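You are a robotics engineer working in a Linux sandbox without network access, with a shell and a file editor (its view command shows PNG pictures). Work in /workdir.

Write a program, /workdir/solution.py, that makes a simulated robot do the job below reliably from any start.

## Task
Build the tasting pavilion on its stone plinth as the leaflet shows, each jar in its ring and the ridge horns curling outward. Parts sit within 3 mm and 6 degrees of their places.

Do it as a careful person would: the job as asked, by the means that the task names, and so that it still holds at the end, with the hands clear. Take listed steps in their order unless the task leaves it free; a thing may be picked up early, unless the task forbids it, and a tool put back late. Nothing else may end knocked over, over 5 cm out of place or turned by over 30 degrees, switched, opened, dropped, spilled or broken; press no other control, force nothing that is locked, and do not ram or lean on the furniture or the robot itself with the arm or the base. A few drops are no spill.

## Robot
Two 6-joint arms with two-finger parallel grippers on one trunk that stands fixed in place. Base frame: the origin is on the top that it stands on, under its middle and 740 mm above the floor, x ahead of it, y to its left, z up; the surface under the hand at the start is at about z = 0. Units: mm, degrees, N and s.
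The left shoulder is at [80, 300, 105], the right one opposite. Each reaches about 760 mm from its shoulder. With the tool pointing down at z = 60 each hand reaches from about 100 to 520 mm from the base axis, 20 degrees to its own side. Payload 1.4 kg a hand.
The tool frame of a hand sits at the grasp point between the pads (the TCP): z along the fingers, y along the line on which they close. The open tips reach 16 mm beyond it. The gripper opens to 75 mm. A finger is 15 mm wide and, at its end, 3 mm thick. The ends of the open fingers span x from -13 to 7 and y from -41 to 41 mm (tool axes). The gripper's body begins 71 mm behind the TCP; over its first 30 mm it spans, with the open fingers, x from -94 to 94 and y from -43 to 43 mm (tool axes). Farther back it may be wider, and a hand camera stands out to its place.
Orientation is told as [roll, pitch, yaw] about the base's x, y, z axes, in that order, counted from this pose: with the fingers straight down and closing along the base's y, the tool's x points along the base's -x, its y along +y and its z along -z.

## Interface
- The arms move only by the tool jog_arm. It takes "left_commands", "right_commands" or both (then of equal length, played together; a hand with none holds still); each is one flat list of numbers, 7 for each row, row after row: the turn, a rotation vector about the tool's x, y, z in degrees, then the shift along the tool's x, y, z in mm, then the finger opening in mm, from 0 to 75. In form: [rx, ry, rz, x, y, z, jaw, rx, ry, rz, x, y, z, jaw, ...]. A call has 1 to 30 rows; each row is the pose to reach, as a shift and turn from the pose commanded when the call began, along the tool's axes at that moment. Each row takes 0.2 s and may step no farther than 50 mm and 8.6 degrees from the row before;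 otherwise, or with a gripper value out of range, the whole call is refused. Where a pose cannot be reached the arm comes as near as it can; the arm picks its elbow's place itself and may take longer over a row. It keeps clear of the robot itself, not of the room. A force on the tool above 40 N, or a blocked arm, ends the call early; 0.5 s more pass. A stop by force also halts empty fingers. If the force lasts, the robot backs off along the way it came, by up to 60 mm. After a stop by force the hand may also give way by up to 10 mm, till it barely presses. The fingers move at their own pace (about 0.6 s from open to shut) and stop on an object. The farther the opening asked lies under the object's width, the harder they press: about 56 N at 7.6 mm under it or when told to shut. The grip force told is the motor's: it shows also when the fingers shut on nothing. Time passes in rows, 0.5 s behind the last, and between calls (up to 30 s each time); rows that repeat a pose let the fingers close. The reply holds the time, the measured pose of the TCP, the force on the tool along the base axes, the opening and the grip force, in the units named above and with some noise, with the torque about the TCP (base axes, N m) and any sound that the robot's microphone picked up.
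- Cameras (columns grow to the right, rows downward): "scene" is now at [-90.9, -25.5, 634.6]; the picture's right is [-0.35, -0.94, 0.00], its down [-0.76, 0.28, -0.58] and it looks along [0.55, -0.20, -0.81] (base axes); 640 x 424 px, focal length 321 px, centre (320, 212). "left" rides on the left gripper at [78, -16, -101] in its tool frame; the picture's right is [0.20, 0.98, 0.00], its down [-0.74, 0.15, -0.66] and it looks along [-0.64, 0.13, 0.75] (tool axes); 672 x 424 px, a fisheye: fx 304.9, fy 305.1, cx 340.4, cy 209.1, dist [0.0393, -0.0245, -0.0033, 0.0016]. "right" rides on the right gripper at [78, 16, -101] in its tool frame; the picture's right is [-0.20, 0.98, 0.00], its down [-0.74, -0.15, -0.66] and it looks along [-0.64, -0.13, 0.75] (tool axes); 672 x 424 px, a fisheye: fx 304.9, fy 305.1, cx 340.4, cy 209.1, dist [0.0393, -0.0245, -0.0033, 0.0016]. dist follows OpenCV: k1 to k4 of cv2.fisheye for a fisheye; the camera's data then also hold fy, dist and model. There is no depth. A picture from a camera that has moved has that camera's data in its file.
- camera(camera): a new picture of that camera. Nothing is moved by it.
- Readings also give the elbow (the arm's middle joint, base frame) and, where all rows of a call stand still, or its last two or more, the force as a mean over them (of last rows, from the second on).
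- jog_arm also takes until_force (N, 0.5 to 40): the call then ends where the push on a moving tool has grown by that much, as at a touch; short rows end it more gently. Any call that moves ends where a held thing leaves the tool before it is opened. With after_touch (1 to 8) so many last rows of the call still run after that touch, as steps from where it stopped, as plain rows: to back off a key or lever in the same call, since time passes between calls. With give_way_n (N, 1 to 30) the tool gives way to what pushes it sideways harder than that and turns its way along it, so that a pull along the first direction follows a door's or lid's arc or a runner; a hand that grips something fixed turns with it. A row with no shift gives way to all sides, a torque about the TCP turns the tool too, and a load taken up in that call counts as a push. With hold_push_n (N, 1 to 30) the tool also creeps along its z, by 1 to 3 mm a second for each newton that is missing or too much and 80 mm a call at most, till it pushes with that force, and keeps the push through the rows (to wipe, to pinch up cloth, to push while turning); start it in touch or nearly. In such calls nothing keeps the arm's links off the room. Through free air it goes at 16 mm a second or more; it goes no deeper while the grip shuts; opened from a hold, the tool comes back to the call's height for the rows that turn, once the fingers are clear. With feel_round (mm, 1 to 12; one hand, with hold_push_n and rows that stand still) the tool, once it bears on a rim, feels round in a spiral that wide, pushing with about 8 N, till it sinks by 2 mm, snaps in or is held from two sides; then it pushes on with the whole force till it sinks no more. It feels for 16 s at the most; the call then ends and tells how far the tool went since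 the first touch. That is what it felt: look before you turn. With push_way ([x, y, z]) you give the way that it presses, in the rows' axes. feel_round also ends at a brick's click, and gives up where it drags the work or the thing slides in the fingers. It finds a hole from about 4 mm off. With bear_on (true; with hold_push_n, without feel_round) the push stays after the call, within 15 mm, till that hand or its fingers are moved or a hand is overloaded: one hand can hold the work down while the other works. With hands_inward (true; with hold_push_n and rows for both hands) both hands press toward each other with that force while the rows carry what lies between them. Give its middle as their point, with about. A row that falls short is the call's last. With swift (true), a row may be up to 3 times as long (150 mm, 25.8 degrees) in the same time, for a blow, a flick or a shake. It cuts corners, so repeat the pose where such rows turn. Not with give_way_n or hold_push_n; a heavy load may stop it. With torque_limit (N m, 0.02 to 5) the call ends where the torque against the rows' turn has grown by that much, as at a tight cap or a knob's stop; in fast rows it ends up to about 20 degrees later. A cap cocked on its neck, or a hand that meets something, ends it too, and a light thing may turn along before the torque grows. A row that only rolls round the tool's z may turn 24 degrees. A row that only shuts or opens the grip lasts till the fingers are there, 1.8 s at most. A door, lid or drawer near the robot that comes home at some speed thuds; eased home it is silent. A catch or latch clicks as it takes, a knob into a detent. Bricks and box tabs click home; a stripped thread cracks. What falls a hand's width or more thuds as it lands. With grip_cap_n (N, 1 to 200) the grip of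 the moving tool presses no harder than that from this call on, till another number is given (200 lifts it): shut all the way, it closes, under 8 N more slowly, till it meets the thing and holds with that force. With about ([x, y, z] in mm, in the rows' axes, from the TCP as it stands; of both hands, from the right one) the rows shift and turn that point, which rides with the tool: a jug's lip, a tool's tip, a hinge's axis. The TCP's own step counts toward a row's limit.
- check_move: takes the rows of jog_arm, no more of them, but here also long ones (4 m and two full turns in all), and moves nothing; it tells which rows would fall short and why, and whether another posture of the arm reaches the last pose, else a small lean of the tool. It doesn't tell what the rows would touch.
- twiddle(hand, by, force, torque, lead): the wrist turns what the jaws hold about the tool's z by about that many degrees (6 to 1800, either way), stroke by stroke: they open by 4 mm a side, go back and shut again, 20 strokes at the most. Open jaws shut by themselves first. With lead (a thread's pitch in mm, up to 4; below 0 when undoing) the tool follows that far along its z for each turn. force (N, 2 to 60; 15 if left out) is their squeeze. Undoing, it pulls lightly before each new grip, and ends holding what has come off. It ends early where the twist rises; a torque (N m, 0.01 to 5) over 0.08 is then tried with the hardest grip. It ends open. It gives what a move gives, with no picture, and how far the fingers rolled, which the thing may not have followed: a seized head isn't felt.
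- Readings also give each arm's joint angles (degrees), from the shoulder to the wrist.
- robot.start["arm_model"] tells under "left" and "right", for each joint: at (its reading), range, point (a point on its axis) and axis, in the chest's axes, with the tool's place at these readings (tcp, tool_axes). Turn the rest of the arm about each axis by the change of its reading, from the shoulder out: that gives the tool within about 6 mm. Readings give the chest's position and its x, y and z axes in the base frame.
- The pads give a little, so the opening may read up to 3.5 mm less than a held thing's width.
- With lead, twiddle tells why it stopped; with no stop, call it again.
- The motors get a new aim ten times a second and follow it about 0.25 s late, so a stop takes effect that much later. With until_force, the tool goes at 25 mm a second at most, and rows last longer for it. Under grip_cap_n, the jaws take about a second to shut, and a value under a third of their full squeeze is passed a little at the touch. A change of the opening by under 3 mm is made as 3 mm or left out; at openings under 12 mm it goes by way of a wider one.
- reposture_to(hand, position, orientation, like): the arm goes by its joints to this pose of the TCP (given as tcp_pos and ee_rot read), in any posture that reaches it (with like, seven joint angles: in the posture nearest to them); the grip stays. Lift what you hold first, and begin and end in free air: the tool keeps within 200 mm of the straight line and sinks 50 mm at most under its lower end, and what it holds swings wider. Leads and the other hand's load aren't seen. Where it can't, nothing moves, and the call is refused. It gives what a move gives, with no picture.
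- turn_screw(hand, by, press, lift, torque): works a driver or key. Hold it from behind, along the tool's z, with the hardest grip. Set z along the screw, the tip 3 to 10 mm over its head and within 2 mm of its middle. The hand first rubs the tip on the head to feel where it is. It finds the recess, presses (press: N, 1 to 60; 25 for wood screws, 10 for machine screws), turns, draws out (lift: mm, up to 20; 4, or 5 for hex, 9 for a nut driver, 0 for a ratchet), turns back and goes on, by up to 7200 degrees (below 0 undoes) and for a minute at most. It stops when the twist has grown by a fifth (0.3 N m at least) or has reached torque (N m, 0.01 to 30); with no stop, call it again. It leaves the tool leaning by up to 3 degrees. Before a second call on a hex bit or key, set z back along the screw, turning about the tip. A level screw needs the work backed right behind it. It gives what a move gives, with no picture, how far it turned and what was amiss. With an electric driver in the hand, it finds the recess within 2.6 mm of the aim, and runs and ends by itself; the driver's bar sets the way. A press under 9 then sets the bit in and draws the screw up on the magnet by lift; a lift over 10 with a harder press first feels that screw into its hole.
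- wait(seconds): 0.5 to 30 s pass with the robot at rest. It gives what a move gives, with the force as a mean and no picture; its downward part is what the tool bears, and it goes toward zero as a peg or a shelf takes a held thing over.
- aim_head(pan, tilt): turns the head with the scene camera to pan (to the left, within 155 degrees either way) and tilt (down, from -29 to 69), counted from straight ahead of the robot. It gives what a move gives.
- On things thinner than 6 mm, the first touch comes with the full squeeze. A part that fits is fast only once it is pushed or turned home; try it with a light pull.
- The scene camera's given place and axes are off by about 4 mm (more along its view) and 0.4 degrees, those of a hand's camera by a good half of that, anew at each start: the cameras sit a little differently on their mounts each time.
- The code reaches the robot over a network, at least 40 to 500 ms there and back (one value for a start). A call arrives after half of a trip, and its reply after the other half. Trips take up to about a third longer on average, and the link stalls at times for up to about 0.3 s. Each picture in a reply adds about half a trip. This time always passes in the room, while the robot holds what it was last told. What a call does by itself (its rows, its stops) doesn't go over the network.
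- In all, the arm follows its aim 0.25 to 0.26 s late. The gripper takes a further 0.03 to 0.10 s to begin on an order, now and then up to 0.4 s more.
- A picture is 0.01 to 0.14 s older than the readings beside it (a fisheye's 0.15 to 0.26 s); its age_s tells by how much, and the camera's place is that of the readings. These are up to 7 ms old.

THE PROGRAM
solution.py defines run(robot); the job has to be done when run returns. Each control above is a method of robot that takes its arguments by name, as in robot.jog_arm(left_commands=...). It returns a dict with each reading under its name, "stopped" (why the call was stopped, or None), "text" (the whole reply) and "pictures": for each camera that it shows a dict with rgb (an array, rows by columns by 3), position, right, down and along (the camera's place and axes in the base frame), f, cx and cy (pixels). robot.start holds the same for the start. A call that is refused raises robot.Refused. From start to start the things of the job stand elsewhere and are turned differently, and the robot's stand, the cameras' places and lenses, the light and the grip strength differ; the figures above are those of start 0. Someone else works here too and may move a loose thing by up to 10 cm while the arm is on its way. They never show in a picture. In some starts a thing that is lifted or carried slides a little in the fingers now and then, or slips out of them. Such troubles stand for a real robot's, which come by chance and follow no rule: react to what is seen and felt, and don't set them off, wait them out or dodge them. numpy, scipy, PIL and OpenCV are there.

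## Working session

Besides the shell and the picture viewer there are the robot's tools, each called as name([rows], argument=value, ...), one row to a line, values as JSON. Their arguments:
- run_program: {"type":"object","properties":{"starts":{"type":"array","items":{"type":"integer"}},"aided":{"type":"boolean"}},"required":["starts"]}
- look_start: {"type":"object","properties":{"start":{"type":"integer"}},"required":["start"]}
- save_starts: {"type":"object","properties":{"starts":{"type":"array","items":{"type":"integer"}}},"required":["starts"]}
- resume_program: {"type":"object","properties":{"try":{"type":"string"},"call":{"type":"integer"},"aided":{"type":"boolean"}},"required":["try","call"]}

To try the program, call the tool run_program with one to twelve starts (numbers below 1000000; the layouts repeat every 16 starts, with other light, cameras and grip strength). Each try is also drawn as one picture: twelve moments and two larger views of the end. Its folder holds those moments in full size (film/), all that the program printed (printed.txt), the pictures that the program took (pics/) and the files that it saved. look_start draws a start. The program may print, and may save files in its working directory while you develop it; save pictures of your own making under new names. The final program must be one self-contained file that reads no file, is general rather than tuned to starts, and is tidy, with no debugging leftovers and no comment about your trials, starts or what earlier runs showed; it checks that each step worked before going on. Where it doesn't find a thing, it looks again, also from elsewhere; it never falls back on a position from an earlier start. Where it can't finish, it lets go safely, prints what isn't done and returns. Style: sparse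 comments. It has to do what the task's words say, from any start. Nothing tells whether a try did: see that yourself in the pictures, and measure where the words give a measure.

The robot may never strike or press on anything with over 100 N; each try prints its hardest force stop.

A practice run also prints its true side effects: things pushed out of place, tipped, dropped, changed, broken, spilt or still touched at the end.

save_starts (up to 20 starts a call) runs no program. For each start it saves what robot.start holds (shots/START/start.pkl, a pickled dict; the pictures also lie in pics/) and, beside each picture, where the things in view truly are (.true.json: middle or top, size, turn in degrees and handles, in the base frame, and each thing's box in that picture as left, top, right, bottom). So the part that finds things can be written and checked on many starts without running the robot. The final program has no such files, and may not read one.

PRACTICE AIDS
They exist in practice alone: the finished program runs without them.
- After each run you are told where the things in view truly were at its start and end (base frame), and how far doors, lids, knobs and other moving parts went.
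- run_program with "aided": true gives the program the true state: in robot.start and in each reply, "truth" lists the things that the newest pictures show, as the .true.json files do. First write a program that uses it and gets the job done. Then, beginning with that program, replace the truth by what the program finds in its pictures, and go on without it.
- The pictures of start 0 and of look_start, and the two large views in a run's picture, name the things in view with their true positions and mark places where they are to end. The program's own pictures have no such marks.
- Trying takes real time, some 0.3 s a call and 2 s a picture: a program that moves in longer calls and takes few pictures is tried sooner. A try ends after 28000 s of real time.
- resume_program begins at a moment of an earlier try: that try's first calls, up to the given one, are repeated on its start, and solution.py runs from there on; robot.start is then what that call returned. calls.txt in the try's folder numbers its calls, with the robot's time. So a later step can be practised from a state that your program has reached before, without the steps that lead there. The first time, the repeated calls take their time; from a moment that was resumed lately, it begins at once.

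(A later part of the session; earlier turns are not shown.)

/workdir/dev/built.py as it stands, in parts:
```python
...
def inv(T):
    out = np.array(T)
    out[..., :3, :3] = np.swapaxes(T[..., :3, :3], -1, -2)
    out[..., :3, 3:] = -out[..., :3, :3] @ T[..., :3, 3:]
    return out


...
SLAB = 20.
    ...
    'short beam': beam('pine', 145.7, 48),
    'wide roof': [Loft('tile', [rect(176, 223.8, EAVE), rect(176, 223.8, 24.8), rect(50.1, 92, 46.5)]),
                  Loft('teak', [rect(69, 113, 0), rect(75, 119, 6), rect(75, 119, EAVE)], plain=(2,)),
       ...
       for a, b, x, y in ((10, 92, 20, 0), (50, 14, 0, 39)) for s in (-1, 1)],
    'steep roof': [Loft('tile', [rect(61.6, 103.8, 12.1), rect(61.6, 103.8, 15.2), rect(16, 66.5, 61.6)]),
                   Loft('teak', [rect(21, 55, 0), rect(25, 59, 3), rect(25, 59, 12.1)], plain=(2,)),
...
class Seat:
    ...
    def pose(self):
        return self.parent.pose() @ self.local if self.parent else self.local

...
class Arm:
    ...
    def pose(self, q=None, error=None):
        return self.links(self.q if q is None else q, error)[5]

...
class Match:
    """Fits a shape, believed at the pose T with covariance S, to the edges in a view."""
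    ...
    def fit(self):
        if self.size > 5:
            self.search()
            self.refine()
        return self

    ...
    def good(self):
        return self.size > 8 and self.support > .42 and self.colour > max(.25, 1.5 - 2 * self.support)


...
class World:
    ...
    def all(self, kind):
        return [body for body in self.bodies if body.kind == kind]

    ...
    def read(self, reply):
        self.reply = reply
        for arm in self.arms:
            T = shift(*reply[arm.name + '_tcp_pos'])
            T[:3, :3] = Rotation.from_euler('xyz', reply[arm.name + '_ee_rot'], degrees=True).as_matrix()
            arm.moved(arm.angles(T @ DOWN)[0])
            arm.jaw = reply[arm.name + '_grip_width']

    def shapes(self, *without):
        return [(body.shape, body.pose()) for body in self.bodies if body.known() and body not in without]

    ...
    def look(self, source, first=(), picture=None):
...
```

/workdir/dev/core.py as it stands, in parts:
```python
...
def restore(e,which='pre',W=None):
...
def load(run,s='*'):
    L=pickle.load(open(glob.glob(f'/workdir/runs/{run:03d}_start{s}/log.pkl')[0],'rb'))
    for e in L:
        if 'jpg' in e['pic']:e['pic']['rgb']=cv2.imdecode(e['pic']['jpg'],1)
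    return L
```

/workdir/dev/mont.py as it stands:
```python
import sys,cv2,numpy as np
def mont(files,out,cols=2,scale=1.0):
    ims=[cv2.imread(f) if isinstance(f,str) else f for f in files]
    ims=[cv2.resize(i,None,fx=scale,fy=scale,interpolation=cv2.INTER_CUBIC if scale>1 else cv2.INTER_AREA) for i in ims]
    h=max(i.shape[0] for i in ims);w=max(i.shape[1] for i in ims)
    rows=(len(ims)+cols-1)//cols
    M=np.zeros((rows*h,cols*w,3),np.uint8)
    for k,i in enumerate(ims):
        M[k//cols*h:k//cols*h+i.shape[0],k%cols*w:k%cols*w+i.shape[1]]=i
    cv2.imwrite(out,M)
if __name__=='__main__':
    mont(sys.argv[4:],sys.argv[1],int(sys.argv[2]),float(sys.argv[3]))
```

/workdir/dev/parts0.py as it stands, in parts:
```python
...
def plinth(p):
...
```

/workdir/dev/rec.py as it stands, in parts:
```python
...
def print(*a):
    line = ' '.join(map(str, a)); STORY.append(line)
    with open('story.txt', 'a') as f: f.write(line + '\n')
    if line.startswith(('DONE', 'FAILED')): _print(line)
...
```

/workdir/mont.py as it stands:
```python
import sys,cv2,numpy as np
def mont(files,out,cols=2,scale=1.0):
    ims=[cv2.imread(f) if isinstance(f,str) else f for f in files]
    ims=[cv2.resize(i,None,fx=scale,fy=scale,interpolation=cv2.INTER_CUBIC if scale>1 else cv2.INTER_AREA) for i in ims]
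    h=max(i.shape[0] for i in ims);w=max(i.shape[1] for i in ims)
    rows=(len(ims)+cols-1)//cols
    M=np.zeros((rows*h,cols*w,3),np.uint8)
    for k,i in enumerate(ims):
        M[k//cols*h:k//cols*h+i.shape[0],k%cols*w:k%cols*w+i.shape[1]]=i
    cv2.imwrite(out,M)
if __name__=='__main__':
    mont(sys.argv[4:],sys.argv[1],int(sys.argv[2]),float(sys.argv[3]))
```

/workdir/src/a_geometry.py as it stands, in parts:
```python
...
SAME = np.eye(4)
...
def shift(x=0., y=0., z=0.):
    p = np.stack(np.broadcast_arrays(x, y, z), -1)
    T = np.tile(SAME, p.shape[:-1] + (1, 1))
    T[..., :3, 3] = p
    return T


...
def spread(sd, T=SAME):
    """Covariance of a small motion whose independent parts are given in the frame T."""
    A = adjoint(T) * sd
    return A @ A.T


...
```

```bash
cd /workdir && cat mk.sh rs.sh; cd dev; cat ck.py crop.py ed.py st.sh; ls; ls ../runs | tail -30
```

```text
#!/bin/bash
cd /workdir; cat src/[a-z]_*.py dev/rec.py dev/$1.py > solution.py; python -m pyflakes solution.py 2>/dev/null | head; python -c "import solution"
#!/bin/bash
# rs.sh RUNDIR CALL
cd /workdir; ./mk.sh resume; python - <<P >> solution.py
import base64,zlib
print('CALL = $2\nCHECKPOINT = %r' % base64.b85encode(zlib.compress(open('runs/$1/ck_$2.pkl','rb').read())).decode())
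P
ls -la solution.py
from core import *
import built,io
def ckpt(run,s,n):
    class U(pickle.Unpickler):
        def persistent_load(s,p):return SHAPES[p[1]] if p[0]=='s' else getattr(built,p[1])
    B,kind=U(open(f'/workdir/runs/{run:03d}_start{s}/ck_{n}.pkl','rb')).load()
    return B,B.world,B.plan
def desc(h,b):
    return f"{h.arm.name[0]}{GRIPS[b.kind].index(h.grip) if h.grip in GRIPS[b.kind] else '*'}:{h.cost:.0f}{f'l{h.lean}' if h.lean else ''}@{place_of(h.seat.pose()).round()[:2]}" if h else '-'
def at(run,s,n,i=-1):
    B,W,P=ckpt(run,s,n);st=load(run,str(s))[i];st=st.get('post',st['pre'])
    for a,q,j,er in zip(W.arms,st['q'],st['jaw'],st['err']):a.q,a.jaw,a.error=q,j,er.copy()
    for b,(k,T,p,l) in zip(W.bodies,st['bodies']):
        b.local=l;b.parent=None if p is None else W.arms[p=='left'] if p in('left','right') else W.all(p)[0]
    return B,W,P
from ck import *
def crop(L,i,kind,R,n=0,S=260):
    W,v=restore(L[i],'post');b=W.all(kind)[n];m=carry(b.pose(),b.shape.middle[None])[0];u=v.project(m[None])[0];h,w=v.rgb.shape[:2]
    if v.fisheye:u=np.array([w-1,h-1])-u
    x,y=int(np.clip(u[0],R,w-R)),int(np.clip(u[1],R,h-R))
    im=overlay(v,[(b.shape,b.pose())],max(2,S//R//2+1),(x-R,y-R,x+R,y+R));im=cv2.resize(im,(S,S),interpolation=cv2.INTER_AREA);cv2.putText(im,str(i),(2,14),0,.5,(0,255,255),1);return im
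import glob
def name(f):
    return glob.glob(f'/workdir/src/{f}*.py')[0] if len(f)==1 else '/workdir/'+f
def sub(f,a,b,n=1):
    f=name(f);s=open(f).read();assert s.count(a)>=1,(f,a);open(f,'w').write(s.replace(a,b,n))
def cut(f,a,b,new):
    f=name(f);s=open(f).read();i=s.index(a);j=s.index(b,i) if b else len(s);open(f,'w').write(s[:i]+new+s[j:])
#!/bin/bash
# st.sh RUNDIR: compact story of steps with trouble
python - "$@" <<'P'
import re,sys
for r in sys.argv[1:]:
  t=open(f'/workdir/runs/{r}/story.txt').read();print('#',r)
  for blk in t.split('== ')[1:]:
    L=blk.split('\n');o=[];bad=False
    for l in L[1:]:
        if l.startswith('  route'):
            if ' - ' not in l or bad:o.append(re.sub(r'@\[.*?\]','',l[8:]).replace('- r','r').replace('- l','l').replace(':-0',':0'))
        elif l.startswith('  took'):o.append('T')
        elif l.startswith('  put'):o.append('P')
        elif l.startswith('DROP'):o.append('DROP');bad=True
        elif l.startswith('  hunt'):
            n=[float(x) for x in re.findall(r'-?\d+\.\d*',l)];o.append('hunt(%.0f,%.0f,%.0f|%.1f %.1f %.1f)'%tuple(n) if n else 'hunt-')
        elif l.endswith('again') or 'slipped' in l and 'DROP' not in o[-1:]:o.append('<'+re.sub(r'the (long |short |wide |steep |red |green )?\w+ ','',l.split(';')[0],count=1)[:22]+'>');bad=True
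        elif 'NOTE' in l and 'thud' not in l:o.append(l.strip()[:90])
    if bad:print(' '.join(L[0].split()[:-2]),' '.join(o).replace('-0.0','0').replace('0.0','0')[:900])
P
aik.py
all6.sh
ba.py
brief.sh
built.py
cal0.pkl
calx.pkl
cam.py
cams.pkl
cams3.pkl
ck.py
core.py
cov.py
crop.py
d1.py
d2.py
d2.sh
d3.py
d4.py
d4.sh
d5.py
drops.py
e1.py
e10.py
e11.py
e2.py
e3.py
e4.py
e5.py
e6.py
e7.py
e8.py
e9.py
ed.py
errs.pkl
ex.py
f1.pkl
f1.py
f2.py
f3.pkl
f3.py
f4.py
f5.py
f6.py
fit.py
full.py
g1.py
g2.py
g3.py
g4.py
g5.py
g6.py
g7.py
g8.py
g9.py
grip.pkl
j1.py
k1.py
k10.py
k11.py
k12.py
k13.py
k14.py
k15.py
k16.py
k17.py
k18.py
k19.py
k2.py
k3.py
k4.py
k5.py
k6.py
k7.py
k8.py
k9.py
kin.py
lib.py
mc.py
mc.sh
mont.py
mw.py
p1.py
p2.py
p3.py
p4.py
p5.py
p6.py
pars.py
part.sh
parts0.py
parts1.py
parts2.py
rack.pkl
rec.py
resume.py
shape.py
short.sh
slips.py
st.sh
t.py
t1.py
t10.py
t2.py
t3.py
t4.py
t5.py
t6.py
t7.py
t8.py
t9.py
u1.py
u2.py
u3.py
u4.py
u5.py
u6.py
v1.py
w1.py
x1.py
x2.py
z.py
018_start41
018_start49
018_start51
018_start52
018_start59
018_start63
019_start0
019_start1
019_start12
019_start15
019_start3
019_start9
020_start13
020_start16
020_start67
020_start68
020_start7
020_start75
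021_start13
021_start21
021_start22
021_start24
021_start67
021_start7
022_start23
022_start25
022_start26
022_start28
022_start29
022_start83
```

```bash
cd /workdir && cat src/c_robot.py
```

```text
# ---------------------------------------------------------------- robot model

LIMITS = np.array([[-148, 173], [-88, 118], [2, 175], [-88, 88], [2, 178], [-118, 118]], float)
MOUNTS = {'right': motion([78.4, 16, -100.9, -29.53, -36.3, 96.8]),
          'left': motion([77.1, -17, -100.4, -34.35, -27.99, 74.7])}
FINGER = np.array([[(-68.8, 3.2, -56.6), (6.4, 3.2, -54), (6.4, 24.7, -54), (-68.8, 5.2, -56.6)],
                   [(-30.8, 1, -14), (6.2, 1, -12.7), (6.2, 7.5, -12.7), (-30.8, 3, -14)],
                   [(-6.3, -.4, 13.6), (6.1, -.4, 14), (6.1, 2.9, 14), (-6.3, 1.6, 13.6)]])
FINGERS = {1: Shape([Loft('dark', FINGER, plain=(0,))], 1.5),
           -1: Shape([Loft('dark', (FINGER * [1, -1, 1])[:, ::-1], plain=(0,))], 1.5)}
PALM = Shape([Loft('dark', [rect(112, 100, z, -44) for z in (-100, -50)])], 30)


def beads(a, b, radius, gap):
    """Spheres (x, y, z, radius) strung from a to b."""
    count = int(np.ceil(norm(np.subtract(a, b)) / gap)) + 1
    return np.c_[np.linspace(a, b, count), np.broadcast_to(np.linspace(*np.resize(radius, 2), count), count)]


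def finger_beads():
    outline = [(7, 3, -54), (7, 1, 15), (-7, 1, 15), (-28, 1.5, -5), (-45, 3, -24), (-63, 4, -39), (-80, 5, -47), (-96, 6, -52)]
    lines = list(zip(outline, outline[1:]))
    lines += [((7, 3, 15), (7, 8, -12)), ((7, 8, -12), (7, 25, -54)), ((-3, 3, 15), (-12, 6, -12)),
              ((-12, 6, -12), (-25, 17, -54)), ((-28, 3, -12), (-55, 10, -54)), ((-3, 1, 15), (-35, 3, -54))]
    return np.vstack([beads(a, b, 0, 6) for a, b in lines])


def hand_beads(side):
    rails = [beads((x, -33, z), (x, 33, z), 14, 14) for x in range(-87, 0, 14) for z in (-72, -86)]
    return np.vstack(rails + [beads((-85, -30, -101), (-85, 30, -101), 14, 15),
                              beads((-44, 0, -100), (-44, 0, -166), 35, 18),
                              beads((-15, 0, -121), (70, -8 * side, -121), 14, 12),
                              beads((87, -16 * side, -110), (91, -16 * side, -116), 21, 10)])


FINGER_BEADS = finger_beads()
LINK_BEADS = [beads((0, 0, 20), (18, 0, 105), (40, 50), 25),
              np.vstack([beads((0, 0, 40), (0, 0, 200), 38, 25), beads((0, 0, 225), (0, 0, 264), 60, 40)]),
              np.vstack([beads((0, 0, 15), (60, 0, 60), 60, 40), beads((60, 0, 60), (245, 0, 60), 42, 30)]),
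              np.vstack([beads((45, 0, -74), (80, 0, -74), 37, 18), beads((30, 0, -15), (60, 0, -40), 36, 20)]),
              beads((0, 0, 0), (0, 0, -20), 36, 20)]
MAST = np.vstack([beads((0, 0, 15), (0, 0, 65), 58, 25), beads((0, 0, 90), (-170, 0, 620), 32, 30)])


class Filter:
    """Covariance of all estimated errors. Each member owns a slot and takes its corrections."""

    def __init__(self):
        self.P, self.members = np.zeros((0, 0)), []

    def add(self, member, cov):
        member.filter, member.slot = self, slice(len(self.P), len(self.P) + len(cov))
        self.P = block_diag(self.P, cov)
        self.members.append(member)

    def forget(self, slot, cov, keep=0.):
        self.P[slot] *= keep
        self.P[:, slot] *= keep
        self.P[slot, slot] += (1 - keep ** 2) * cov

    def widen(self, member, block):
        J = np.zeros((6, len(self.P)))
        J[:, member.slot] = block
        return J

    def update(self, A, S, seen, information):
        B = self.P @ A.T
        change = B @ np.linalg.solve(S, seen)
        self.P = self.P - B @ information @ np.linalg.solve(np.eye(6) + S @ information, B.T)
        self.P = (self.P + self.P.T) / 2
        for member in self.members:
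            member.correct(change[member.slot])


class Arm:
    """Joint angles q are the motors' own; `error` leads from them to where the arm truly is."""
    JOINTS, SAG, BASE, LENGTHS, TOOL, MOUNT, LOCAL = (
        slice(0, 6), slice(6, 9), slice(9, 14), slice(14, 16), slice(16, 19), slice(19, 25), slice(25, 31))
    DOUBT = np.array([.8, .8, 1, 2, 2, 4, .1, .15, .4, 30, 30, 30, .35, .5, .5, .5, 1.5, 1, 1.5,
                      2, 2, 3.5, .3, .3, .3, .4, .4, .4, .15, .15, .15])

    def __init__(self, name, kalman):
        self.name, self.side = name, 1 if name == 'left' else -1
        self.error, self.limits = np.zeros(31), LIMITS.copy()
        if name == 'left':
            self.limits[0] = -LIMITS[0, ::-1]
        self.hand = hand_beads(self.side)
        self.hull = np.array([(x, y, z) for x, z in ((-95, -70), (-7, 15)) for y in (-2, 2)] + [(100, 0, -105)])
        self.q = self.aim = self.held = None
        self.jaw = self.opening = 75.
        self.tints = []
        kalman.add(self, np.diag(self.DOUBT ** 2))
        self.passing = slice(self.slot.stop - 6, self.slot.stop)

    def correct(self, change):
        self.error = self.error + change

    def moved(self, q):
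        if self.q is not None:
            self.unsettle(np.exp(-abs(q - self.q).max() / 40))
        self.q = q

    def unsettle(self, keep=0.):
        """Forgets the part of the error that belongs to one posture or to a push on the hand."""
        self.error[self.LOCAL] *= keep
        self.filter.forget(self.passing, np.diag(self.DOUBT[self.LOCAL] ** 2), keep)

    def anchor(self):
        """Where the arm starts, the place of its tool is read about right."""
        A = adjoint(inv(self.pose())) @ self.jacobian()
        self.filter.update(A, A @ self.filter.P @ A.T + 5 * np.eye(6), np.zeros(6), np.diag([99., 99, 99, 0, 0, 0]))

    def strain(self):
        """A wrist that is pushed gives way more than its motors tell."""
        self.filter.P[self.passing, self.passing] += np.diag((4 * self.DOUBT[self.LOCAL]) ** 2)

    def chain(self, q, base=np.zeros(5), lengths=np.zeros(2)):
        q, b, l = (np.moveaxis(np.asarray(v, float), -1, 0) for v in (q, base, lengths))
        column = shift(60 + b[0], 300 * self.side + b[1], b[2]) @ turn(X, b[3]) @ turn(Y, b[4]) @ turn(Z, q[0])
        upper = column @ shift(20, 0, 105) @ turn(Y, q[1])
        fore = upper @ shift(0, 0, 264 + l[0]) @ turn(Y, q[2] - 90)
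        wrist = fore @ shift(245 + l[1], 0, 60) @ turn(Y, q[3] - 90)
        neck = wrist @ shift(0, 0, -74) @ turn(X, 90 - q[4])
        return [column, upper, fore, wrist, neck, neck @ turn(Z, -q[5]) @ shift(-44, 0, -166.3) @ DOWN]

    def links(self, q, error=None):
        e = self.error if error is None else error
        column, upper, fore, wrist, neck, tool = self.chain(q)
        weights = ((place_of(upper) + place_of(fore)) / 2, (place_of(fore) + place_of(wrist)) / 2,
                   place_of(wrist), place_of(wrist @ shift(60, 0, -74)), place_of(tool @ shift(-40, 0, -110)))
        loads = list(zip(weights, (.015, .01, .004, .004, .008)))
        torque = np.stack([sum(w * ((p - place_of(joint)) * column[..., :3, 0]).sum(-1) for p, w in loads[k:])
                           for k, joint in enumerate((upper, fore, wrist))], -1)
        q = q + e[..., self.JOINTS]
        q[..., 1:4] += torque * e[..., self.SAG]
        out = self.chain(q, e[..., self.BASE], e[..., self.LENGTHS])
        out[5] = out[5] @ shift(*np.moveaxis(e[..., self.TOOL], -1, 0)) @ motion(e[..., self.LOCAL])
        return out

    def pose(self, q=None, error=None):
        return self.links(self.q if q is None else q, error)[5]

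    def eye(self, q=None, error=None):
        e = self.error if error is None else error
        return self.pose(q, e) @ MOUNTS[self.name] @ motion(e[..., self.MOUNT])

    def jacobian(self, which=None, q=None):
        T = (which or self.pose)(q, self.error + np.vstack([np.zeros(31), np.eye(31) * .001]))
        return self.filter.widen(self, amount(T[1:] @ inv(T[0])).T / .001)

    def doubt(self, q, body):
        """How little is known of where the tool is beside the body."""
        A = adjoint(inv(self.pose(q))) @ (self.jacobian(q=q) - body.jacobian())
        return np.sqrt(np.diag(A @ self.filter.P @ A.T) @ [1, 1, 1, 4, 4, 4])

    def angles(self, T, offsets=0.):
        """Joint angles at which the pose reads T, and the degrees left to the nearest limit."""
        z = T[..., :3, 2]
        w = place_of(T) - 44 * T[..., :3, 0] - 166.3 * z - [60, 300 * self.side, 105]
        swing = np.arctan2(w[..., 1], w[..., 0])
        c, s = np.cos(swing), np.sin(swing)
        pitch = np.arctan2(-z[..., 0] * c - z[..., 1] * s, -z[..., 2])
        lean = np.arcsin(np.clip(z[..., 1] * c - z[..., 0] * s, -1, 1))
        r, h = np.hypot(w[..., 0], w[..., 1]) - 20 + 74 * np.sin(pitch), w[..., 2] + 74 * np.cos(pitch)
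        fore = np.hypot(245, 60)
        bend = np.arccos(np.clip((r * r + h * h - 264 ** 2 - fore ** 2) / (2 * 264 * fore), -1, 1))
        shoulder = np.arctan2(r, h) - np.arctan2(fore * np.sin(bend), 264 + fore * np.cos(bend))
        elbow = bend + np.arctan2(60, 245)
        rest = inv(turn(Z, np.degrees(swing)) @ turn(Y, np.degrees(pitch)) @ turn(X, np.degrees(lean))) @ T @ DOWN
        q = np.degrees(np.stack([swing, shoulder, elbow, np.pi + pitch - shoulder - elbow, np.pi / 2 - lean,
                                 -np.arctan2(rest[..., 1, 0], rest[..., 0, 0])], -1)) - offsets
        room = np.minimum(q - self.limits[:, 0], self.limits[:, 1] - q).min(-1)
        singular = [(513.5 - np.hypot(r, h)) / 2, 76 - abs(np.degrees(lean)), (np.hypot(w[..., 0], w[..., 1]) - 45) / 3]
        return q, np.min([room, *singular], 0)

    def solve(self, goal, rounds=2):
        """Joint angles at which the tool truly is at the goal."""
        q, room = self.angles(goal, self.error[self.JOINTS])
        for _ in range(rounds):
            q, room = self.angles(self.chain(q)[5] @ inv(self.pose(q)) @ goal)
        return q, room

    def gripper(self, opening):
        fingers = [(FINGER_BEADS + [0, opening / 2, 0, 0]) * [1, s, 1, 1] for s in (1, -1)]
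        return np.vstack(fingers + [self.hand])

    def spheres(self, q=None, opening=None):
        groups = LINK_BEADS + [self.gripper(self.jaw if opening is None else opening)]
        return [(carry(T, g[:, :3]), g[:, 3]) for T, g in zip(self.links(self.q if q is None else q), groups)]


class Head:
    DOUBT = np.array([4, 4, 7, .5, .5, .5])

    def __init__(self, kalman):
        self.name, self.given, self.error, self.tints = 'scene', SAME, np.zeros(6), []
        kalman.add(self, np.diag(self.DOUBT ** 2))

    def correct(self, change):
        self.error = self.error + change

    def eye(self):
        return self.given @ motion(self.error)

    def jacobian(self, which=None):
        return self.filter.widen(self, adjoint(self.eye()))


class Body:
    """A thing on the table, on another body or in a hand."""

    def __init__(self, kind, kalman):
        self.kind, self.shape = kind, SHAPES[kind]
        self.parent = self.local = self.grip = self.bound_for = None
        self.depth = RACKED[kind][1] if kind in RACKED else 12
        kalman.add(self, np.zeros((6, 6)))

    def put(self, parent, local, sd, about=None):
        """Sets the pose within the parent; sd is given in the parent's frame `about`."""
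        self.parent, self.local, self.looks = parent, local, 0
        about = shift(*place_of(local)) if about is None else about
        self.filter.forget(self.slot, spread(np.array(sd), inv(local) @ about))

    def nudge(self):
        """Covariance of a push on the table, a wobble in a seat or a slide in the fingers."""
        about = SAME if isinstance(self.parent, Arm) else shift(*place_of(self.local))
        sd = [5, 5, 0, 0, 0, max(4, 250 / self.shape.radius)] if self.parent is None else [1.5, 1.5, 3, 3, 3, 3]
        if isinstance(self.parent, Arm):
            sd = [5, 1.5, 5, 10, 10, 8] if self.kind == 'horn' else [5, .3, 5, .1, 9, .1]
        return spread(np.array(sd), inv(self.local) @ about)

    def loosen(self, share=1.):
        self.filter.P[self.slot, self.slot] += share * self.nudge()
        self.looks = 0

    def correct(self, change):
        if self.local is not None:
            self.local = self.local @ motion(change)

    def pose(self):
        return self.parent.pose() @ self.local if self.parent else self.local

    def jacobian(self):
        own = self.filter.widen(self, adjoint(self.pose()))
        return own + self.parent.jacobian() if self.parent else own

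    def root(self):
        return self.parent.root() if isinstance(self.parent, Body) else self

    def seat(self):
        if isinstance(self.parent, Body):
            return Seat(self.parent, self.local, self.depth)
        return Seat(None, self.pose(), 20 if self.kind == 'post' else 12)

    def known(self):
        return self.local is not None and (not isinstance(self.parent, Body) or self.parent.known())
```

```bash
cd /workdir && ls runs/022_start83 | grep -v ck_; cat dev/rec.py dev/full.py dev/resume.py; tail -30 runs/022_start83/printed.txt | cut -c1-200 | uniq -c; grep -rl "truly" runs/022_start83 2>/dev/null | head
```

```text
calls.txt
film
film.png
log.pkl
pics
printed.txt
solution.py
story.txt


# ---- dev only
import pickle, time, traceback, io, os
np.set_printoptions(precision=2, suppress=True, linewidth=190)
LOG = []
_print, STORY = print, []
def print(*a):
    line = ' '.join(map(str, a)); STORY.append(line)
    with open('story.txt', 'a') as f: f.write(line + '\n')
    if line.startswith(('DONE', 'FAILED')): _print(line)
class Tap:
    def __init__(s, robot):
        s.r, s.start, s.Refused, s.n, s.truth, s.clock = robot, robot.start, robot.Refused, 0, robot.start.get('truth'), 0
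    def __getattr__(s, name):
        def call(**kw):
            r = getattr(s.r, name)(**kw)
            s.n += 1
            s.clock = r.get('clock', s.clock)
            if name == 'camera': s.truth = r.get('truth')
            extra = [l for l in r['text'].split('\n') if not l.startswith(('left_', 'right_', 'chest', 'head', 'clock'))]
            if name == 'jog_arm' and (r.get('stopped') or any(w in r['text'] for w in ('sound', 'thud', 'short', 'heard'))): print('   NOTE', s.n, name, r['stopped'], extra)
            return r
        return call
def state(W):
    return dict(q=[a.q for a in W.arms], jaw=[a.jaw for a in W.arms], err=[a.error.copy() for a in W.arms], head=(W.head.given, W.head.error.copy()),
                bodies=[(b.kind, b.pose() if b.known() else None, getattr(b.parent, 'kind', getattr(b.parent, 'name', None)), b.local) for b in W.bodies])
_picture = World.picture
def picture(W, source, picture=None):
    picture = picture or W.robot.camera(camera=source.name)['pictures'][source.name]
    v = _picture(W, source, picture)
    p = dict(picture); p['jpg'] = cv2.imencode('.jpg', p.pop('rgb'), [cv2.IMWRITE_JPEG_QUALITY, 92, cv2.IMWRITE_JPEG_SAMPLING_FACTOR, cv2.IMWRITE_JPEG_SAMPLING_FACTOR_444])[1]
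    LOG.append(dict(n=W.robot.n, cam=source.name, pic=p, truth=W.robot.truth, pre=state(W)))
    return v
World.picture = picture
_look = World.look
def look(W, source, first=(), picture=None):
    v = _look(W, source, first, picture)
    LOG[-1]['post'] = state(W)
    print(f'    look {len(LOG)-1} n{W.robot.n} {source.name}', ' '.join(f"{b.kind[:4]}{'' if m.used else '!'}({m.size:.0f},{m.support:.2f},{m.colour:.2f},{m.surprise():.1f})" for b, m in v.matches.items() if b in first or (m.size > 20 and not m.used)))
    return v
World.look = look
def trace(cls, name, before=None, after=None):
    f = getattr(cls, name)
    def g(s, *a, **k):
        if before: before(s, *a, **k)
        r = f(s, *a, **k)
        if after: after(s, r, *a, **k)
        return r
    setattr(cls, name, g)
def desc(h, b):
    return f"{h.arm.name[0]}{GRIPS[b.kind].index(h.grip) if h.grip in GRIPS[b.kind] else '*'}:{h.cost:.0f}{f'l{h.lean}' if h.lean else ''}@{place_of(h.seat.pose()).round()[:2]}" if h else '-'
def checkpoint(B, bodies, *a):
    W = B.world; r = W.robot; reply = W.reply; kind = bodies[0].kind
    print(f'== {kind} n{r.n} t{r.clock:.0f} real{time.time() - T0:.0f}')
    W.robot = B.hands.robot = None; W.reply = None
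    shapes = {id(v): ('s', k) for k, v in SHAPES.items()}
    shapes.update({id(v): ('c', k) for k, v in globals().items() if isinstance(v, type) and v.__module__ == __name__})
    class P(pickle.Pickler):
        def persistent_id(s, o): return shapes.get(id(o))
    try:
        with open(f'ck_{r.n}.pkl', 'wb') as f: P(f).dump((B, kind))
    except Exception as e: print('no checkpoint', e)
    W.robot = B.hands.robot = r; W.reply = reply
def unpickle(data):
    class U(pickle.Unpickler):
        def persistent_load(s, p): return SHAPES[p[1]] if p[0] == 's' else globals()[p[1]]
    return U(io.BytesIO(data)).load()
T0 = time.time()
trace(Builder, 'bring', checkpoint)
trace(World, 'hunt', None, lambda s, r, body, views, *a, **k: print('  hunt', body.kind, len(views), r and (place_of(body.pose()), body.pose()[2, :3])))
trace(Builder, 'choose', None, lambda s, r, *a, **k: print('  route', ' '.join(desc(h, r[0]) for h in r[1])))
trace(Builder, 'take', None, lambda s, r, body, hold: print('  took', body.kind, hold.arm.jaw, 'in hand', amount(inv(PADS) @ body.local @ hold.fold @ hold.grip.pose @ PADS)))
trace(Builder, 'release', lambda s, body, hold: print('  release', np.array(s.offset(body, hold, 0)), s.world.reply[hold.arm.name + '_ft_force']),
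      lambda s, r, body, hold: print('  put', body.kind, amount(inv(hold.seat.pose() @ hold.fold) @ body.pose())))
trace(World, 'find', None, lambda s, r, body, *a, **k: print('  find', body.kind, r and amount(body.pose())) if len(a) > 1 or not r else 0)
_offset = Builder.offset
def offset(body, hold, height):
    r = _offset(body, hold, height); print(f'      off h{height:.1f}: side {r[0]:.2f} up {r[1]:.2f}'); return r
Builder.offset = staticmethod(offset)
def dump():
    pickle.dump(LOG, open('log.pkl', 'wb'))


_run = run
def run(robot):
    tap = Tap(robot)
    try:
        _run(tap)
        print('DONE', tap.n, tap.clock, round(time.time() - T0), [l for l in STORY if l.startswith(('Stopped', 'Not seen', 'The pav'))])
    except Exception:
        open('trace.txt', 'w').write(traceback.format_exc()); print('FAILED', traceback.format_exc().split('\n')[-2])
    dump()


def run(robot):
    import base64, zlib
    B, first = unpickle(zlib.decompress(base64.b85decode(CHECKPOINT)))
    B.world.robot = B.hands.robot = tap = Tap(robot)
    tap.n = CALL
    room = B.make_room
    Builder.make_room = lambda s, kind: any(b.kind == kind for b in B.placed) or room(kind)
    try:
        print('DONE', [b.kind for b in B.build()], tap.n, tap.clock, round(time.time() - T0))
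        B.stand_back()
    except Exception:
        open('trace.txt', 'w').write(traceback.format_exc()); print('FAILED', traceback.format_exc().split('\n')[-2])
    dump()
      1 DONE 838 1833.2 2684 ['Stopped: the sign would not go into its place. Not done: sign.']
runs/022_start83/solution.py
```

```bash
cd /workdir/dev && cat core.py | head -50; cat > h1.py <<'E'
from ck import *
import glob,re
for d in sorted(glob.glob('/workdir/runs/0[12]*')):
    run,s=int(d.split('/')[-1][:3]),d.split('start')[1]
    if run<17:continue
    try:L=load(run,s)
    except Exception as e:continue
    t=open(d+'/story.txt').read()
    st=L[-1].get('post',L[-1]['pre']);bs=st['bodies'];pl=bs[0][1]
    o=[]
    for k,T,p,l in bs:
        if k=='horn' and p=='steep roof':
            R=inv(pl)@T;a=np.degrees(np.arctan2(R[1,0],R[0,0]));o.append('horn y%+.0f %.1f'%(R[1,3],(a+90)%180-90))
        if k=='sign' and p=='plinth':
            R=inv(pl)@T;o.append('sign %.1f'%np.degrees(R[0,2]))
        if k=='steep roof' and p=='wide roof':
            R=inv(pl)@T;a=np.degrees(np.arctan2(R[1,0],R[0,0]));o.append('roof %.1f'%((a+90)%180-90))
    g=[]
    for blk in t.split('== ')[1:]:
        if blk.startswith(('horn','sign')):
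            r=[l for l in blk.split('\n') if l.startswith('  route')]
            if r:g.append(re.sub(r'@\[.*?\]','',r[-1][8:]))
    print(run,s,o,g)
E
python h1.py
```

```text
import glob,pickle,json,time,sys
src=''.join(open(f).read() for f in sorted(glob.glob('/workdir/src/[a-z]_*.py')))
open('/workdir/dev/built.py','w').write(src)
from built import *
from mont import mont
np.set_printoptions(precision=2,suppress=True,linewidth=190)
def campose(p):
    T=shift(*p['position']);T[:3,:3]=Rotation.from_matrix(np.array([p['right'],p['down'],p['along']]).T).as_matrix();return T
def readpose(r,h):
    T=shift(*r[h+'_tcp_pos']);T[:3,:3]=Rotation.from_euler('xyz',r[h+'_ee_rot'],degrees=True).as_matrix();return T@DOWN
NAMES={'teak post':'post','jam tasting jar':'red jar','choco tasting jar':'green jar','ridge horn':'horn','tasting sign':'sign','stone plinth':'plinth','parts holder':'rack'}
def truth(s):
    d={}
    for f in glob.glob(f'/workdir/shots/{s}/pics/*.true.json'):
        for t in json.load(open(f))['things']:d[(NAMES.get(t['name'],t['name']),tuple(t['centre']))]=t
    o=[(k,shift(*c[:2],t['foot_top_z'][0])@turn(Z,t['yaw']+90)@shift(y=6*(k=='horn'))) for (k,c),t in sorted(d.items())]
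    P=[T for k,T in o if k=='post'];T=P[0].copy();T[:3,3]=np.mean([place_of(p) for p in P],0)
    return o+[('rack',T@shift(-25,0,-10))]
def overlay(view,items,scale=2,box=None,balls=False):
    im=cv2.resize(np.ascontiguousarray(view.rgb[...,::-1]).astype(np.uint8),None,fx=scale,fy=scale,interpolation=cv2.INTER_CUBIC)
    for k,(sh,T) in enumerate(items):
        i=view.visible(sh,T,view.blockers+items[:k]+items[k+1:])[0]
        for p in view.project(carry(T,sh.edge[i])):
            x,y=np.round((p+.5)*scale-.5).astype(int);im[y:y+1+(scale>3),x:x+1+(scale>3)]=[(0,255,0),(255,0,255),(255,255,0),(0,255,255)][k%4]
    if balls:
        for c,r in zip(*view.balls):
            u=view.project(c[None])[0];d=norm(c-place_of(view.pose))
            if view.shows(u):cv2.circle(im,tuple(int(v) for v in u*scale),int(r/d*view.focal[0]*scale),(0,0,255),1)
    if view.fisheye:im=im[::-1,::-1]
    if box:im=im[box[1]*scale:box[3]*scale,box[0]*scale:box[2]*scale]
    return np.ascontiguousarray(im)
class R_:pass
def restore(e,which='pre',W=None):
    if W is None:
        r=R_();r.start=pickle.load(open('/workdir/shots/0/start.pkl','rb'));W=World(r)
    s=e.get(which,e['pre'])
    for a,q,j,er in zip(W.arms,s['q'],s['jaw'],s['err']):a.q,a.jaw,a.error=q,j,er.copy()
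    W.head.given,W.head.error=s['head']
    for b,(k,T,p,l) in zip(W.bodies,s['bodies']):b.parent,b.local=None,T
    src={'scene':W.head,'right':W.arms[0],'left':W.arms[1]}[e['cam']]
    return W,View(e['pic'],src,W.arms)
def show(L,idx,out='../v/a.png',which='post',scale=1.4,cols=2,box=None):
    o=[]
    for i in idx:
        W,v=restore(L[i],which);im=overlay(v,W.shapes(),scale if not box else int(scale),box);cv2.putText(im,str(i),(5,20),0,.7,(0,255,255),2);o.append(im)
    mont(o,out,cols)
def load(run,s='*'):
    L=pickle.load(open(glob.glob(f'/workdir/runs/{run:03d}_start{s}/log.pkl')[0],'rb'))
    for e in L:
        if 'jpg' in e['pic']:e['pic']['rgb']=cv2.imdecode(e['pic']['jpg'],1)
17 17 ['roof -0.1', 'horn y+24 1.1'] ['- r*:2']
17 31 ['roof 0.4', 'horn y-24 0.3'] ['- r*:0', '- l*:14l6']
17 34 ['roof 0.5', 'sign -0.7', 'horn y+25 -0.1', 'horn y-23 2.7'] ['- r*:0', '- l*:6l6', '- r*:2l23']
17 35 ['roof -0.4', 'horn y+25 -0.0'] ['- r*:1', 'r22:5 r22:6']
17 36 ['roof -0.2', 'horn y+23 -2.6'] ['- r*:1']
17 43 ['roof -1.4', 'horn y+24 -1.6'] ['- l*:6']
18 41 ['roof 0.1', 'sign -0.5', 'horn y-24 -2.2', 'horn y+24 0.7'] ['- l*:1', '- r*:1', '- l*:3l23']
18 49 ['roof -0.1', 'sign -0.5', 'horn y-24 0.8', 'horn y+25 0.9'] ['- l*:2', '- r*:2', '- r*:6l21']
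18 51 ['roof 0.2', 'horn y+25 2.3'] ['- r*:2']
18 52 [] []
18 59 [] []
18 63 ['roof -0.1', 'sign -0.8', 'horn y+24 -1.2', 'horn y-24 0.0'] ['- r*:0', '- l*:14l6', '- l*:4l23']
19 0 [] []
19 1 [] []
19 12 [] []
19 15 [] []
19 3 [] []
19 9 [] []
20 13 [] []
20 16 ['roof 1.1', 'sign -0.3', 'horn y+24 1.7', 'horn y-24 0.2'] ['- r*:3', '- r*:2', '- l*:4l23']
20 67 ['roof 0.2', 'horn y+24 5.1', 'horn y-24 -0.2'] ['- r*:2', '- r*:3']
20 68 ['roof 0.6', 'sign -0.5', 'horn y-23 2.2', 'horn y+25 -0.9'] ['- r*:6', '- r*:1', '- r*:3l23']
20 7 [] []
20 75 ['roof -0.5', 'sign -0.4', 'horn y+23 -0.2', 'horn y-24 -0.2'] ['- r*:1', '- r*:2', '- l*:2l23']
21 13 ['roof -0.9', 'horn y+24 -0.2', 'horn y-24 -2.4'] ['- r*:2', '- r*:1', 'r*:16 r*:22']
21 21 ['roof -0.5', 'sign -0.5', 'horn y-23 -0.4', 'horn y+25 -0.6'] ['- r*:-0', '- r*:1', '- r*:2l23']
21 22 ['roof -0.5', 'sign -0.8', 'horn y-25 0.7', 'horn y+23 -0.1'] ['- l*:2', '- r*:-0', '- r*:3l23', '- l*:1']
21 24 ['roof 0.1', 'sign -0.7', 'horn y+25 0.7', 'horn y-24 -1.3'] ['- r*:0', '- r*:2', '- l*:4l23']
21 7 ['roof 0.9', 'sign -0.2', 'horn y-25 1.6', 'horn y+23 1.1'] ['- r*:1', '- r*:2', '- l*:3l23']
22 23 ['roof 0.2', 'sign -0.4', 'horn y+25 3.0', 'horn y-24 4.7'] ['- r*:0', '- r*:0', '- l*:3l23']
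22 25 ['roof 0.2', 'sign -0.5', 'horn y+26 -0.6', 'horn y-22 -1.8'] ['- r*:1', '- l*:4', '- l*:3l23']
22 26 ['roof -0.6', 'sign -0.6', 'horn y+24 -5.1', 'horn y-24 1.5'] ['- r*:0', '- l*:1', '- l*:2l23']
22 28 ['roof 0.3', 'sign -0.7', 'horn y+24 -0.8', 'horn y-24 -0.4'] ['- r*:0', '- r*:1', '- l*:4l23']
22 29 ['roof -0.2', 'sign -0.4', 'horn y-24 1.6', 'horn y+24 4.0'] ['- r*:0', '- r*:3l3', '- l*:3l23']
22 83 ['roof 0.3', 'sign 5.9', 'horn y+23 1.4', 'horn y-25 0.2'] ['- r*:2', '- r*:2', '- l*:2l23']
```

```bash
cd /workdir && python - <<'E'
import re
for r in ['020_start67','022_start23','022_start26','022_start29']:
    t=open(f'runs/{r}/story.txt').read();print('#',r)
    for blk in t.split('== ')[1:]:
        if blk.startswith('horn'):
            L=blk.split('\n');print('==',L[0])
            idx=[i for i,l in enumerate(L) if l.startswith('  route')]
            if len(idx)<2:continue
            for l in L[idx[-2]:]:
                if l.startswith(('  route','  took','  release','  put')):print(l[:150])
                if l.startswith('      off') and 'h0.0' not in l:print(l[10:].replace('side ','').replace('up ',''),end='; ')
E
```

```text
# 020_start67
== horn n553 t1078 real1065
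  route r24:4@[332. -95.] r24:6@[ 273. -325.]
  took horn 10.2 in hand [ 0.54  0.1  -0.31 -0.85 -1.58 -0.35]
  route - r*:2@[ 273. -325.]
h15.0: 1.18 18.03; h15.0: 0.49 14.88; h7.1: 0.48 7.76; h-0.8: 1.03 0.07;   release [0.13 0.07] [-0.1, -0.2, 1.8]
  put horn [-0.02 -0.46 -0.02  0.35 -0.2  -0.02]
== horn n615 t1206 real1198
  route r29:4@[ 194. -552.] r29:6@[ 273. -277.]
  took horn 10.2 in hand [ 0.05 -0.3  -0.79  2.3  -0.89 -1.01]
  route - r*:3@[ 273. -277.]
h15.0: 2.76 18.25; h15.0: 0.75 16.12; h15.0: 0.69 14.49; h15.0: 0.60 14.08; h15.0: 0.54 15.54; h15.0: 0.94 15.94; h7.1: 1.02 7.94; h-0.8: 1.50 1.28;   release [0.41 0.74] [-2.5, -1.1, -0.5]
  put horn [-0.06 -0.45  0.02  0.68 -0.13  5.08]
# 022_start23
== horn n508 t1186 real1117
  route r12:4@[263.   8.] r12:3@[ 327. -321.]
  took horn 10.6 in hand [-1.13  0.3   1.08 -0.12  1.64  1.15]
  route - r*:0@[ 327. -321.]
h15.0: 1.22 17.68; h15.0: 0.87 14.48; h15.0: 0.16 15.70; h7.1: 0.36 8.27; h-0.8: 0.97 -0.07;   release [0.31 0.07] [-0.4, -0.4, 1.2]
  put horn [ 0.14 -0.    0.04  0.32  0.16  1.23]
== horn n557 t1300 real1228
  route r18:5@[275.  15.] r18:3@[ 326. -273.]
  took horn 9.8 in hand [ 0.06  0.02  1.53 -1.5  -2.34 -1.15]
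  route - r*:0@[ 326. -273.]
h15.0: 2.06 15.50; h15.0: 1.99 14.87; h15.0: 0.57 15.04; h15.0: 0.96 14.76; h15.0: 0.45 15.48; h7.1: 0.60 8.22; h-0.8: 0.62 -0.14;   release [ 0.53 -0.25] [-1.1, 1.7, 1.2]
  put horn [-0.12 -0.23 -0.    0.27 -0.33 -0.55]
# 022_start26
== horn n550 t1092 real1035
  route r10:4@[230. 131.] r10:3@[ 316. -175.]
  took horn 10.4 in hand [ 0.6   0.76 -0.26 -1.99 -1.21 -0.76]
  route - r*:0@[ 317. -175.]
h15.0: 2.10 14.05; h15.0: 2.16 14.94; h15.0: 1.93 14.75; h15.0: 0.26 15.05; h7.1: 0.79 8.00; h-0.8: 0.66 -0.50;   release [ 0.37 -0.17] [-0.4, -0.7, 0.4]
  put horn [-0.22 -0.03 -0.03  0.31  0.07 -1.41]
== horn n586 t1161 real1112
  route l15:5@[229.  77.] l15:5@[ 317. -127.]
  took horn 10.4 in hand [ 0.43 -0.13  0.36 -0.44 -0.53 -1.73]
  route - l*:1@[ 315. -127.]
h15.0: 3.30 19.43; h15.0: 1.47 10.66; h15.0: 1.00 15.59; h15.0: 0.32 14.06; h7.1: 0.54 8.70; h-0.8: 2.35 8.35; h-0.8: 1.29 0.19;   release [2.05 0.54] [0.4, 1.2, -0.4]
  put horn [-0.4  -0.25  0.07 -0.13  0.03 -3.31]
== horn n713 t1453 real1442
# 022_start29
== horn n515 t1096 real1064
  route r12:6@[233. -66.] r12:3@[ 322. -325.]
  took horn 10.5 in hand [ 0.28  0.25 -0.84  1.47  0.28  2.38]
  route - r*:0@[ 322. -325.]
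h15.0: 1.93 16.86; h15.0: 1.52 15.21; h15.0: 0.12 15.17; h7.1: 1.13 8.40; h-0.8: 0.85 0.44;   release [0.55 0.31] [-1.3, -1.0, 1.6]
  put horn [-0.3  -0.2  -0.1   0.46  0.6  -0.68]
== horn n551 t1171 real1155
  route r16:4@[234. -11.] r16:7l3@[ 322. -277.]
  took horn 10.2 in hand [-0.02 -0.62  0.19  2.09 -0.79  0.87]
  route - r*:3l3@[ 322. -277.]
h15.0: 4.48 16.92; h15.0: 0.21 15.30; h7.1: 0.85 8.51; h-0.8: 2.05 -0.03;   release [ 0.41 -0.22] [-0.8, 0.9, 1.3]
  put horn [ 0.1   0.02  0.02  0.63 -0.16  1.32]
```

```bash
cd /workdir && sed -n '/^class Loft/,$p' src/a_geometry.py; cd dev; cat > s1.py <<'E'
from ck import *
import glob,re
for d in sorted(glob.glob('/workdir/runs/02*')):
    run,s=int(d.split('/')[-1][:3]),d.split('start')[1]
    try:L=load(run,s)
    except Exception as e:continue
    t=open(d+'/story.txt').read()
    m=list(re.finditer(r'release .*\n((?:    look.*\n)+)  put sign',t))
    if not m:continue
    i=int(m[-1].group(1).split()[1]);o=[]
    if [b for b in L[i]['pre']['bodies'] if b[0]=='sign'][0][2]!='plinth':continue
    for j in range(i,min(i+5,len(L))):
        W,v=restore(L[j],'post');b=W.all('sign')[0];T=W.plinth.pose()@shift(-82.4,0,SLAB)
        S=spread(np.array([.6,.6,.4,.3,4,.4]),SAME)
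        mt=Match(v,b.shape,T,S,v.blockers+W.shapes(b)).fit()
        o.append('%s %.0f %.2f %s %.1f'%(L[j]['cam'][0],mt.size,mt.support,'g' if mt.good() else '-',mt.move[4]))
    print(run,s,' | '.join(o))
E
python s1.py
```

```text
class Loft:
    """Rings joined by faces. The rings in `plain` show no edges; a loft of no colour doesn't show at all."""

    def __init__(self, colour, rings, caps=True, plain=(), solid=True):
        self.colour, self.rings, self.caps, self.plain = colour, np.array(rings, float), caps, plain
        self.points = self.rings.reshape(-1, 3)
        self.planes = None
        if solid:
            facets = ConvexHull(self.points).equations[:, :3]
            normals = unit(np.unique(np.vstack([facets, np.eye(3), -np.eye(3)]).round(2) + 0., axis=0))
            self.planes = normals.T, (self.points @ normals.T).max(0)
        self.low, self.high = self.points.min(0), self.points.max(0)

    def faces(self):
        m, n = self.rings.shape[:2]
        out = [[a * n + i, a * n + (i + 1) % n, (a + 1) * n + (i + 1) % n, (a + 1) * n + i]
               for a in range(m - 1) for i in range(n)]
        return out + ([list(range(n))[::-1], list(range((m - 1) * n, m * n))] if self.caps else [])


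class Shape:
    def __init__(self, lofts, gap=2.5):
        self.lofts = lofts
        self.corners = np.vstack([loft.points for loft in lofts])
        self.low, self.high = self.corners.min(0), self.corners.max(0)
        self.middle, self.radius = (self.low + self.high) / 2, norm(self.high - self.low) / 2
        triangles, colours, samples = [], [], []
        for loft in (loft for loft in lofts if loft.colour):
            V, n, sides = loft.points, loft.rings.shape[1], {}
            for face in loft.faces():
                normal = unit(np.cross(V[face], np.roll(V[face], -1, 0)).sum(0))
                for a, b in zip(face, face[1:] + face[:1]):
                    sides.setdefault((min(a, b), max(a, b)), []).append(normal)
                triangles += [V[[face[0], a, b]] for a, b in zip(face[1:], face[2:])]
                colours += [loft.colour] * (len(face) - 2)
            for (a, b), normals in sides.items():
                if a // n in loft.plain and b // n in loft.plain:
                    continue
                count = max(1, round(norm(V[b] - V[a]) / gap))
                step = (V[b] - V[a]) / count
                samples += [(V[a] + (i + .5) * step, step, normals[0], normals[-1]) for i in range(count)]
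        self.triangles = T = np.array(triangles)
        self.edge, self.along, self.left, self.right = np.array(samples).transpose(1, 0, 2)
        bend = (self.left * self.right).sum(1)
        self.sharp = (bend < .85) | (self.left == self.right).all(1)
        area = np.cross(T[:, 1] - T[:, 0], T[:, 2] - T[:, 0])
        chosen = RANDOM.choice(len(T), 400, p=norm(area, axis=1) / norm(area, axis=1).sum())
        self.skin = np.einsum('ij,ijk->ik', RANDOM.dirichlet([1.5] * 3, 400), T[chosen])
        self.facing, self.colour = unit(area[chosen]), np.array(colours)[chosen]
        self.heart = self.skin[self.colour != 'glass'].mean(0)
        cloud = np.vstack([self.corners, self.edge, self.skin])
        self.cloud = cloud[np.unique((cloud // 9).astype(int), axis=0, return_index=True)[1]]

    def hides(self, eye, points, slack):
        out = np.zeros(len(points), bool)
        far = norm(points - eye, axis=1)
        rays, centre = (points - eye) / far[:, None], self.middle - eye
        depth = rays @ centre
        near = np.flatnonzero((centre @ centre - depth ** 2 < self.radius ** 2) & (depth - self.radius < far))
        if len(near):
            T = self.triangles - eye
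            normal = np.cross(T[:, 1] - T[:, 0], T[:, 2] - T[:, 0])
            offset = (normal * T[:, 0]).sum(1)
            T, normal, offset = T[offset < 0], normal[offset < 0], offset[offset < 0]
            hit = (rays[near] @ normal.T) * (far[near, None] - slack) < offset
            for a in range(3):
                hit &= rays[near] @ np.cross(T[:, a], T[:, (a + 1) % 3]).T < 0
            out[near] = hit.any(1)
        return out

    def distance(self, points, within):
        """Distance of each point from the solid, a little short near edges and cut off at `within`."""
        out = np.array(np.broadcast_to(within, len(points)), float)
        box = np.maximum(self.low - points, points - self.high).max(1)
        near = np.flatnonzero(box < out)
        for loft in self.lofts if len(near) else ():
            if loft.planes:
                i = near[np.maximum(loft.low - points[near], points[near] - loft.high).max(1) < out[near]]
                out[i] = np.minimum(out[i], (points[i] @ loft.planes[0] - loft.planes[1]).max(1))
        return out


20 16 l 119 0.73 g -0.4 | s 0 0.00 - 0.0 | l 0 0.00 - 0.0 | l 68 0.73 g -0.1 | l 0 0.00 - 0.0
20 68 r 159 0.68 g -0.2 | s 10 0.74 g -1.7 | r 0 0.00 - 0.0 | l 115 0.70 g -1.6 | r 0 0.00 - 0.0
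20 75 l 118 0.68 g -0.5 | s 0 0.00 - 0.0 | l 0 0.00 - 0.0 | l 88 0.73 g -0.8 | l 0 0.00 - 0.0
21 21 r 151 0.69 g -0.5 | s 8 0.69 - -1.5 | r 0 0.00 - 0.0 | r 125 0.70 g -0.7 | r 0 0.00 - 0.0
21 22 r 162 0.74 g -0.5 | s 0 0.00 - 0.0 | r 0 0.00 - 0.0 | r 131 0.70 g -0.6 | r 0 0.00 - 0.0
21 24 l 155 0.74 g -0.6 | s 0 0.00 - 0.0 | l 0 0.00 - 0.0 | r 135 0.75 g -2.2 | r 0 0.00 - 0.0
21 7 l 116 0.69 g -0.3 | s 0 0.00 - 0.0 | l 36 0.78 g -0.7 | l 57 0.73 - -0.0 | l 0 0.00 - 0.0
22 23 l 105 0.65 g -0.3 | s 0 0.00 - 0.0 | l 0 0.00 - 0.0 | l 135 0.71 g -0.5 | l 0 0.00 - 0.0
22 25 l 136 0.70 g -0.5 | s 0 0.00 - 0.0 | l 0 0.00 - 0.0 | l 107 0.74 g -1.2 | l 0 0.00 - 0.0
22 26 l 152 0.71 g -0.4 | s 0 0.00 - 0.0 | l 30 0.78 g 0.5 | r 115 0.72 g -1.7 | r 0 0.00 - 0.0
22 28 l 157 0.74 g -0.6 | s 0 0.00 - 0.0 | l 0 0.00 - 0.0 | r 139 0.77 g -1.2 | l 0 0.00 - 0.0
22 29 l 118 0.69 g -0.3 | s 0 0.00 - 0.0 | l 0 0.00 - 0.0 | r 122 0.74 g -0.9 | l 0 0.00 - 0.0
22 83 l 83 0.69 g 6.7 | s 19 0.77 g 4.4 | l 0 0.00 - 0.0 | l 51 0.75 g 7.1 | l 0 0.00 - 0.0
```

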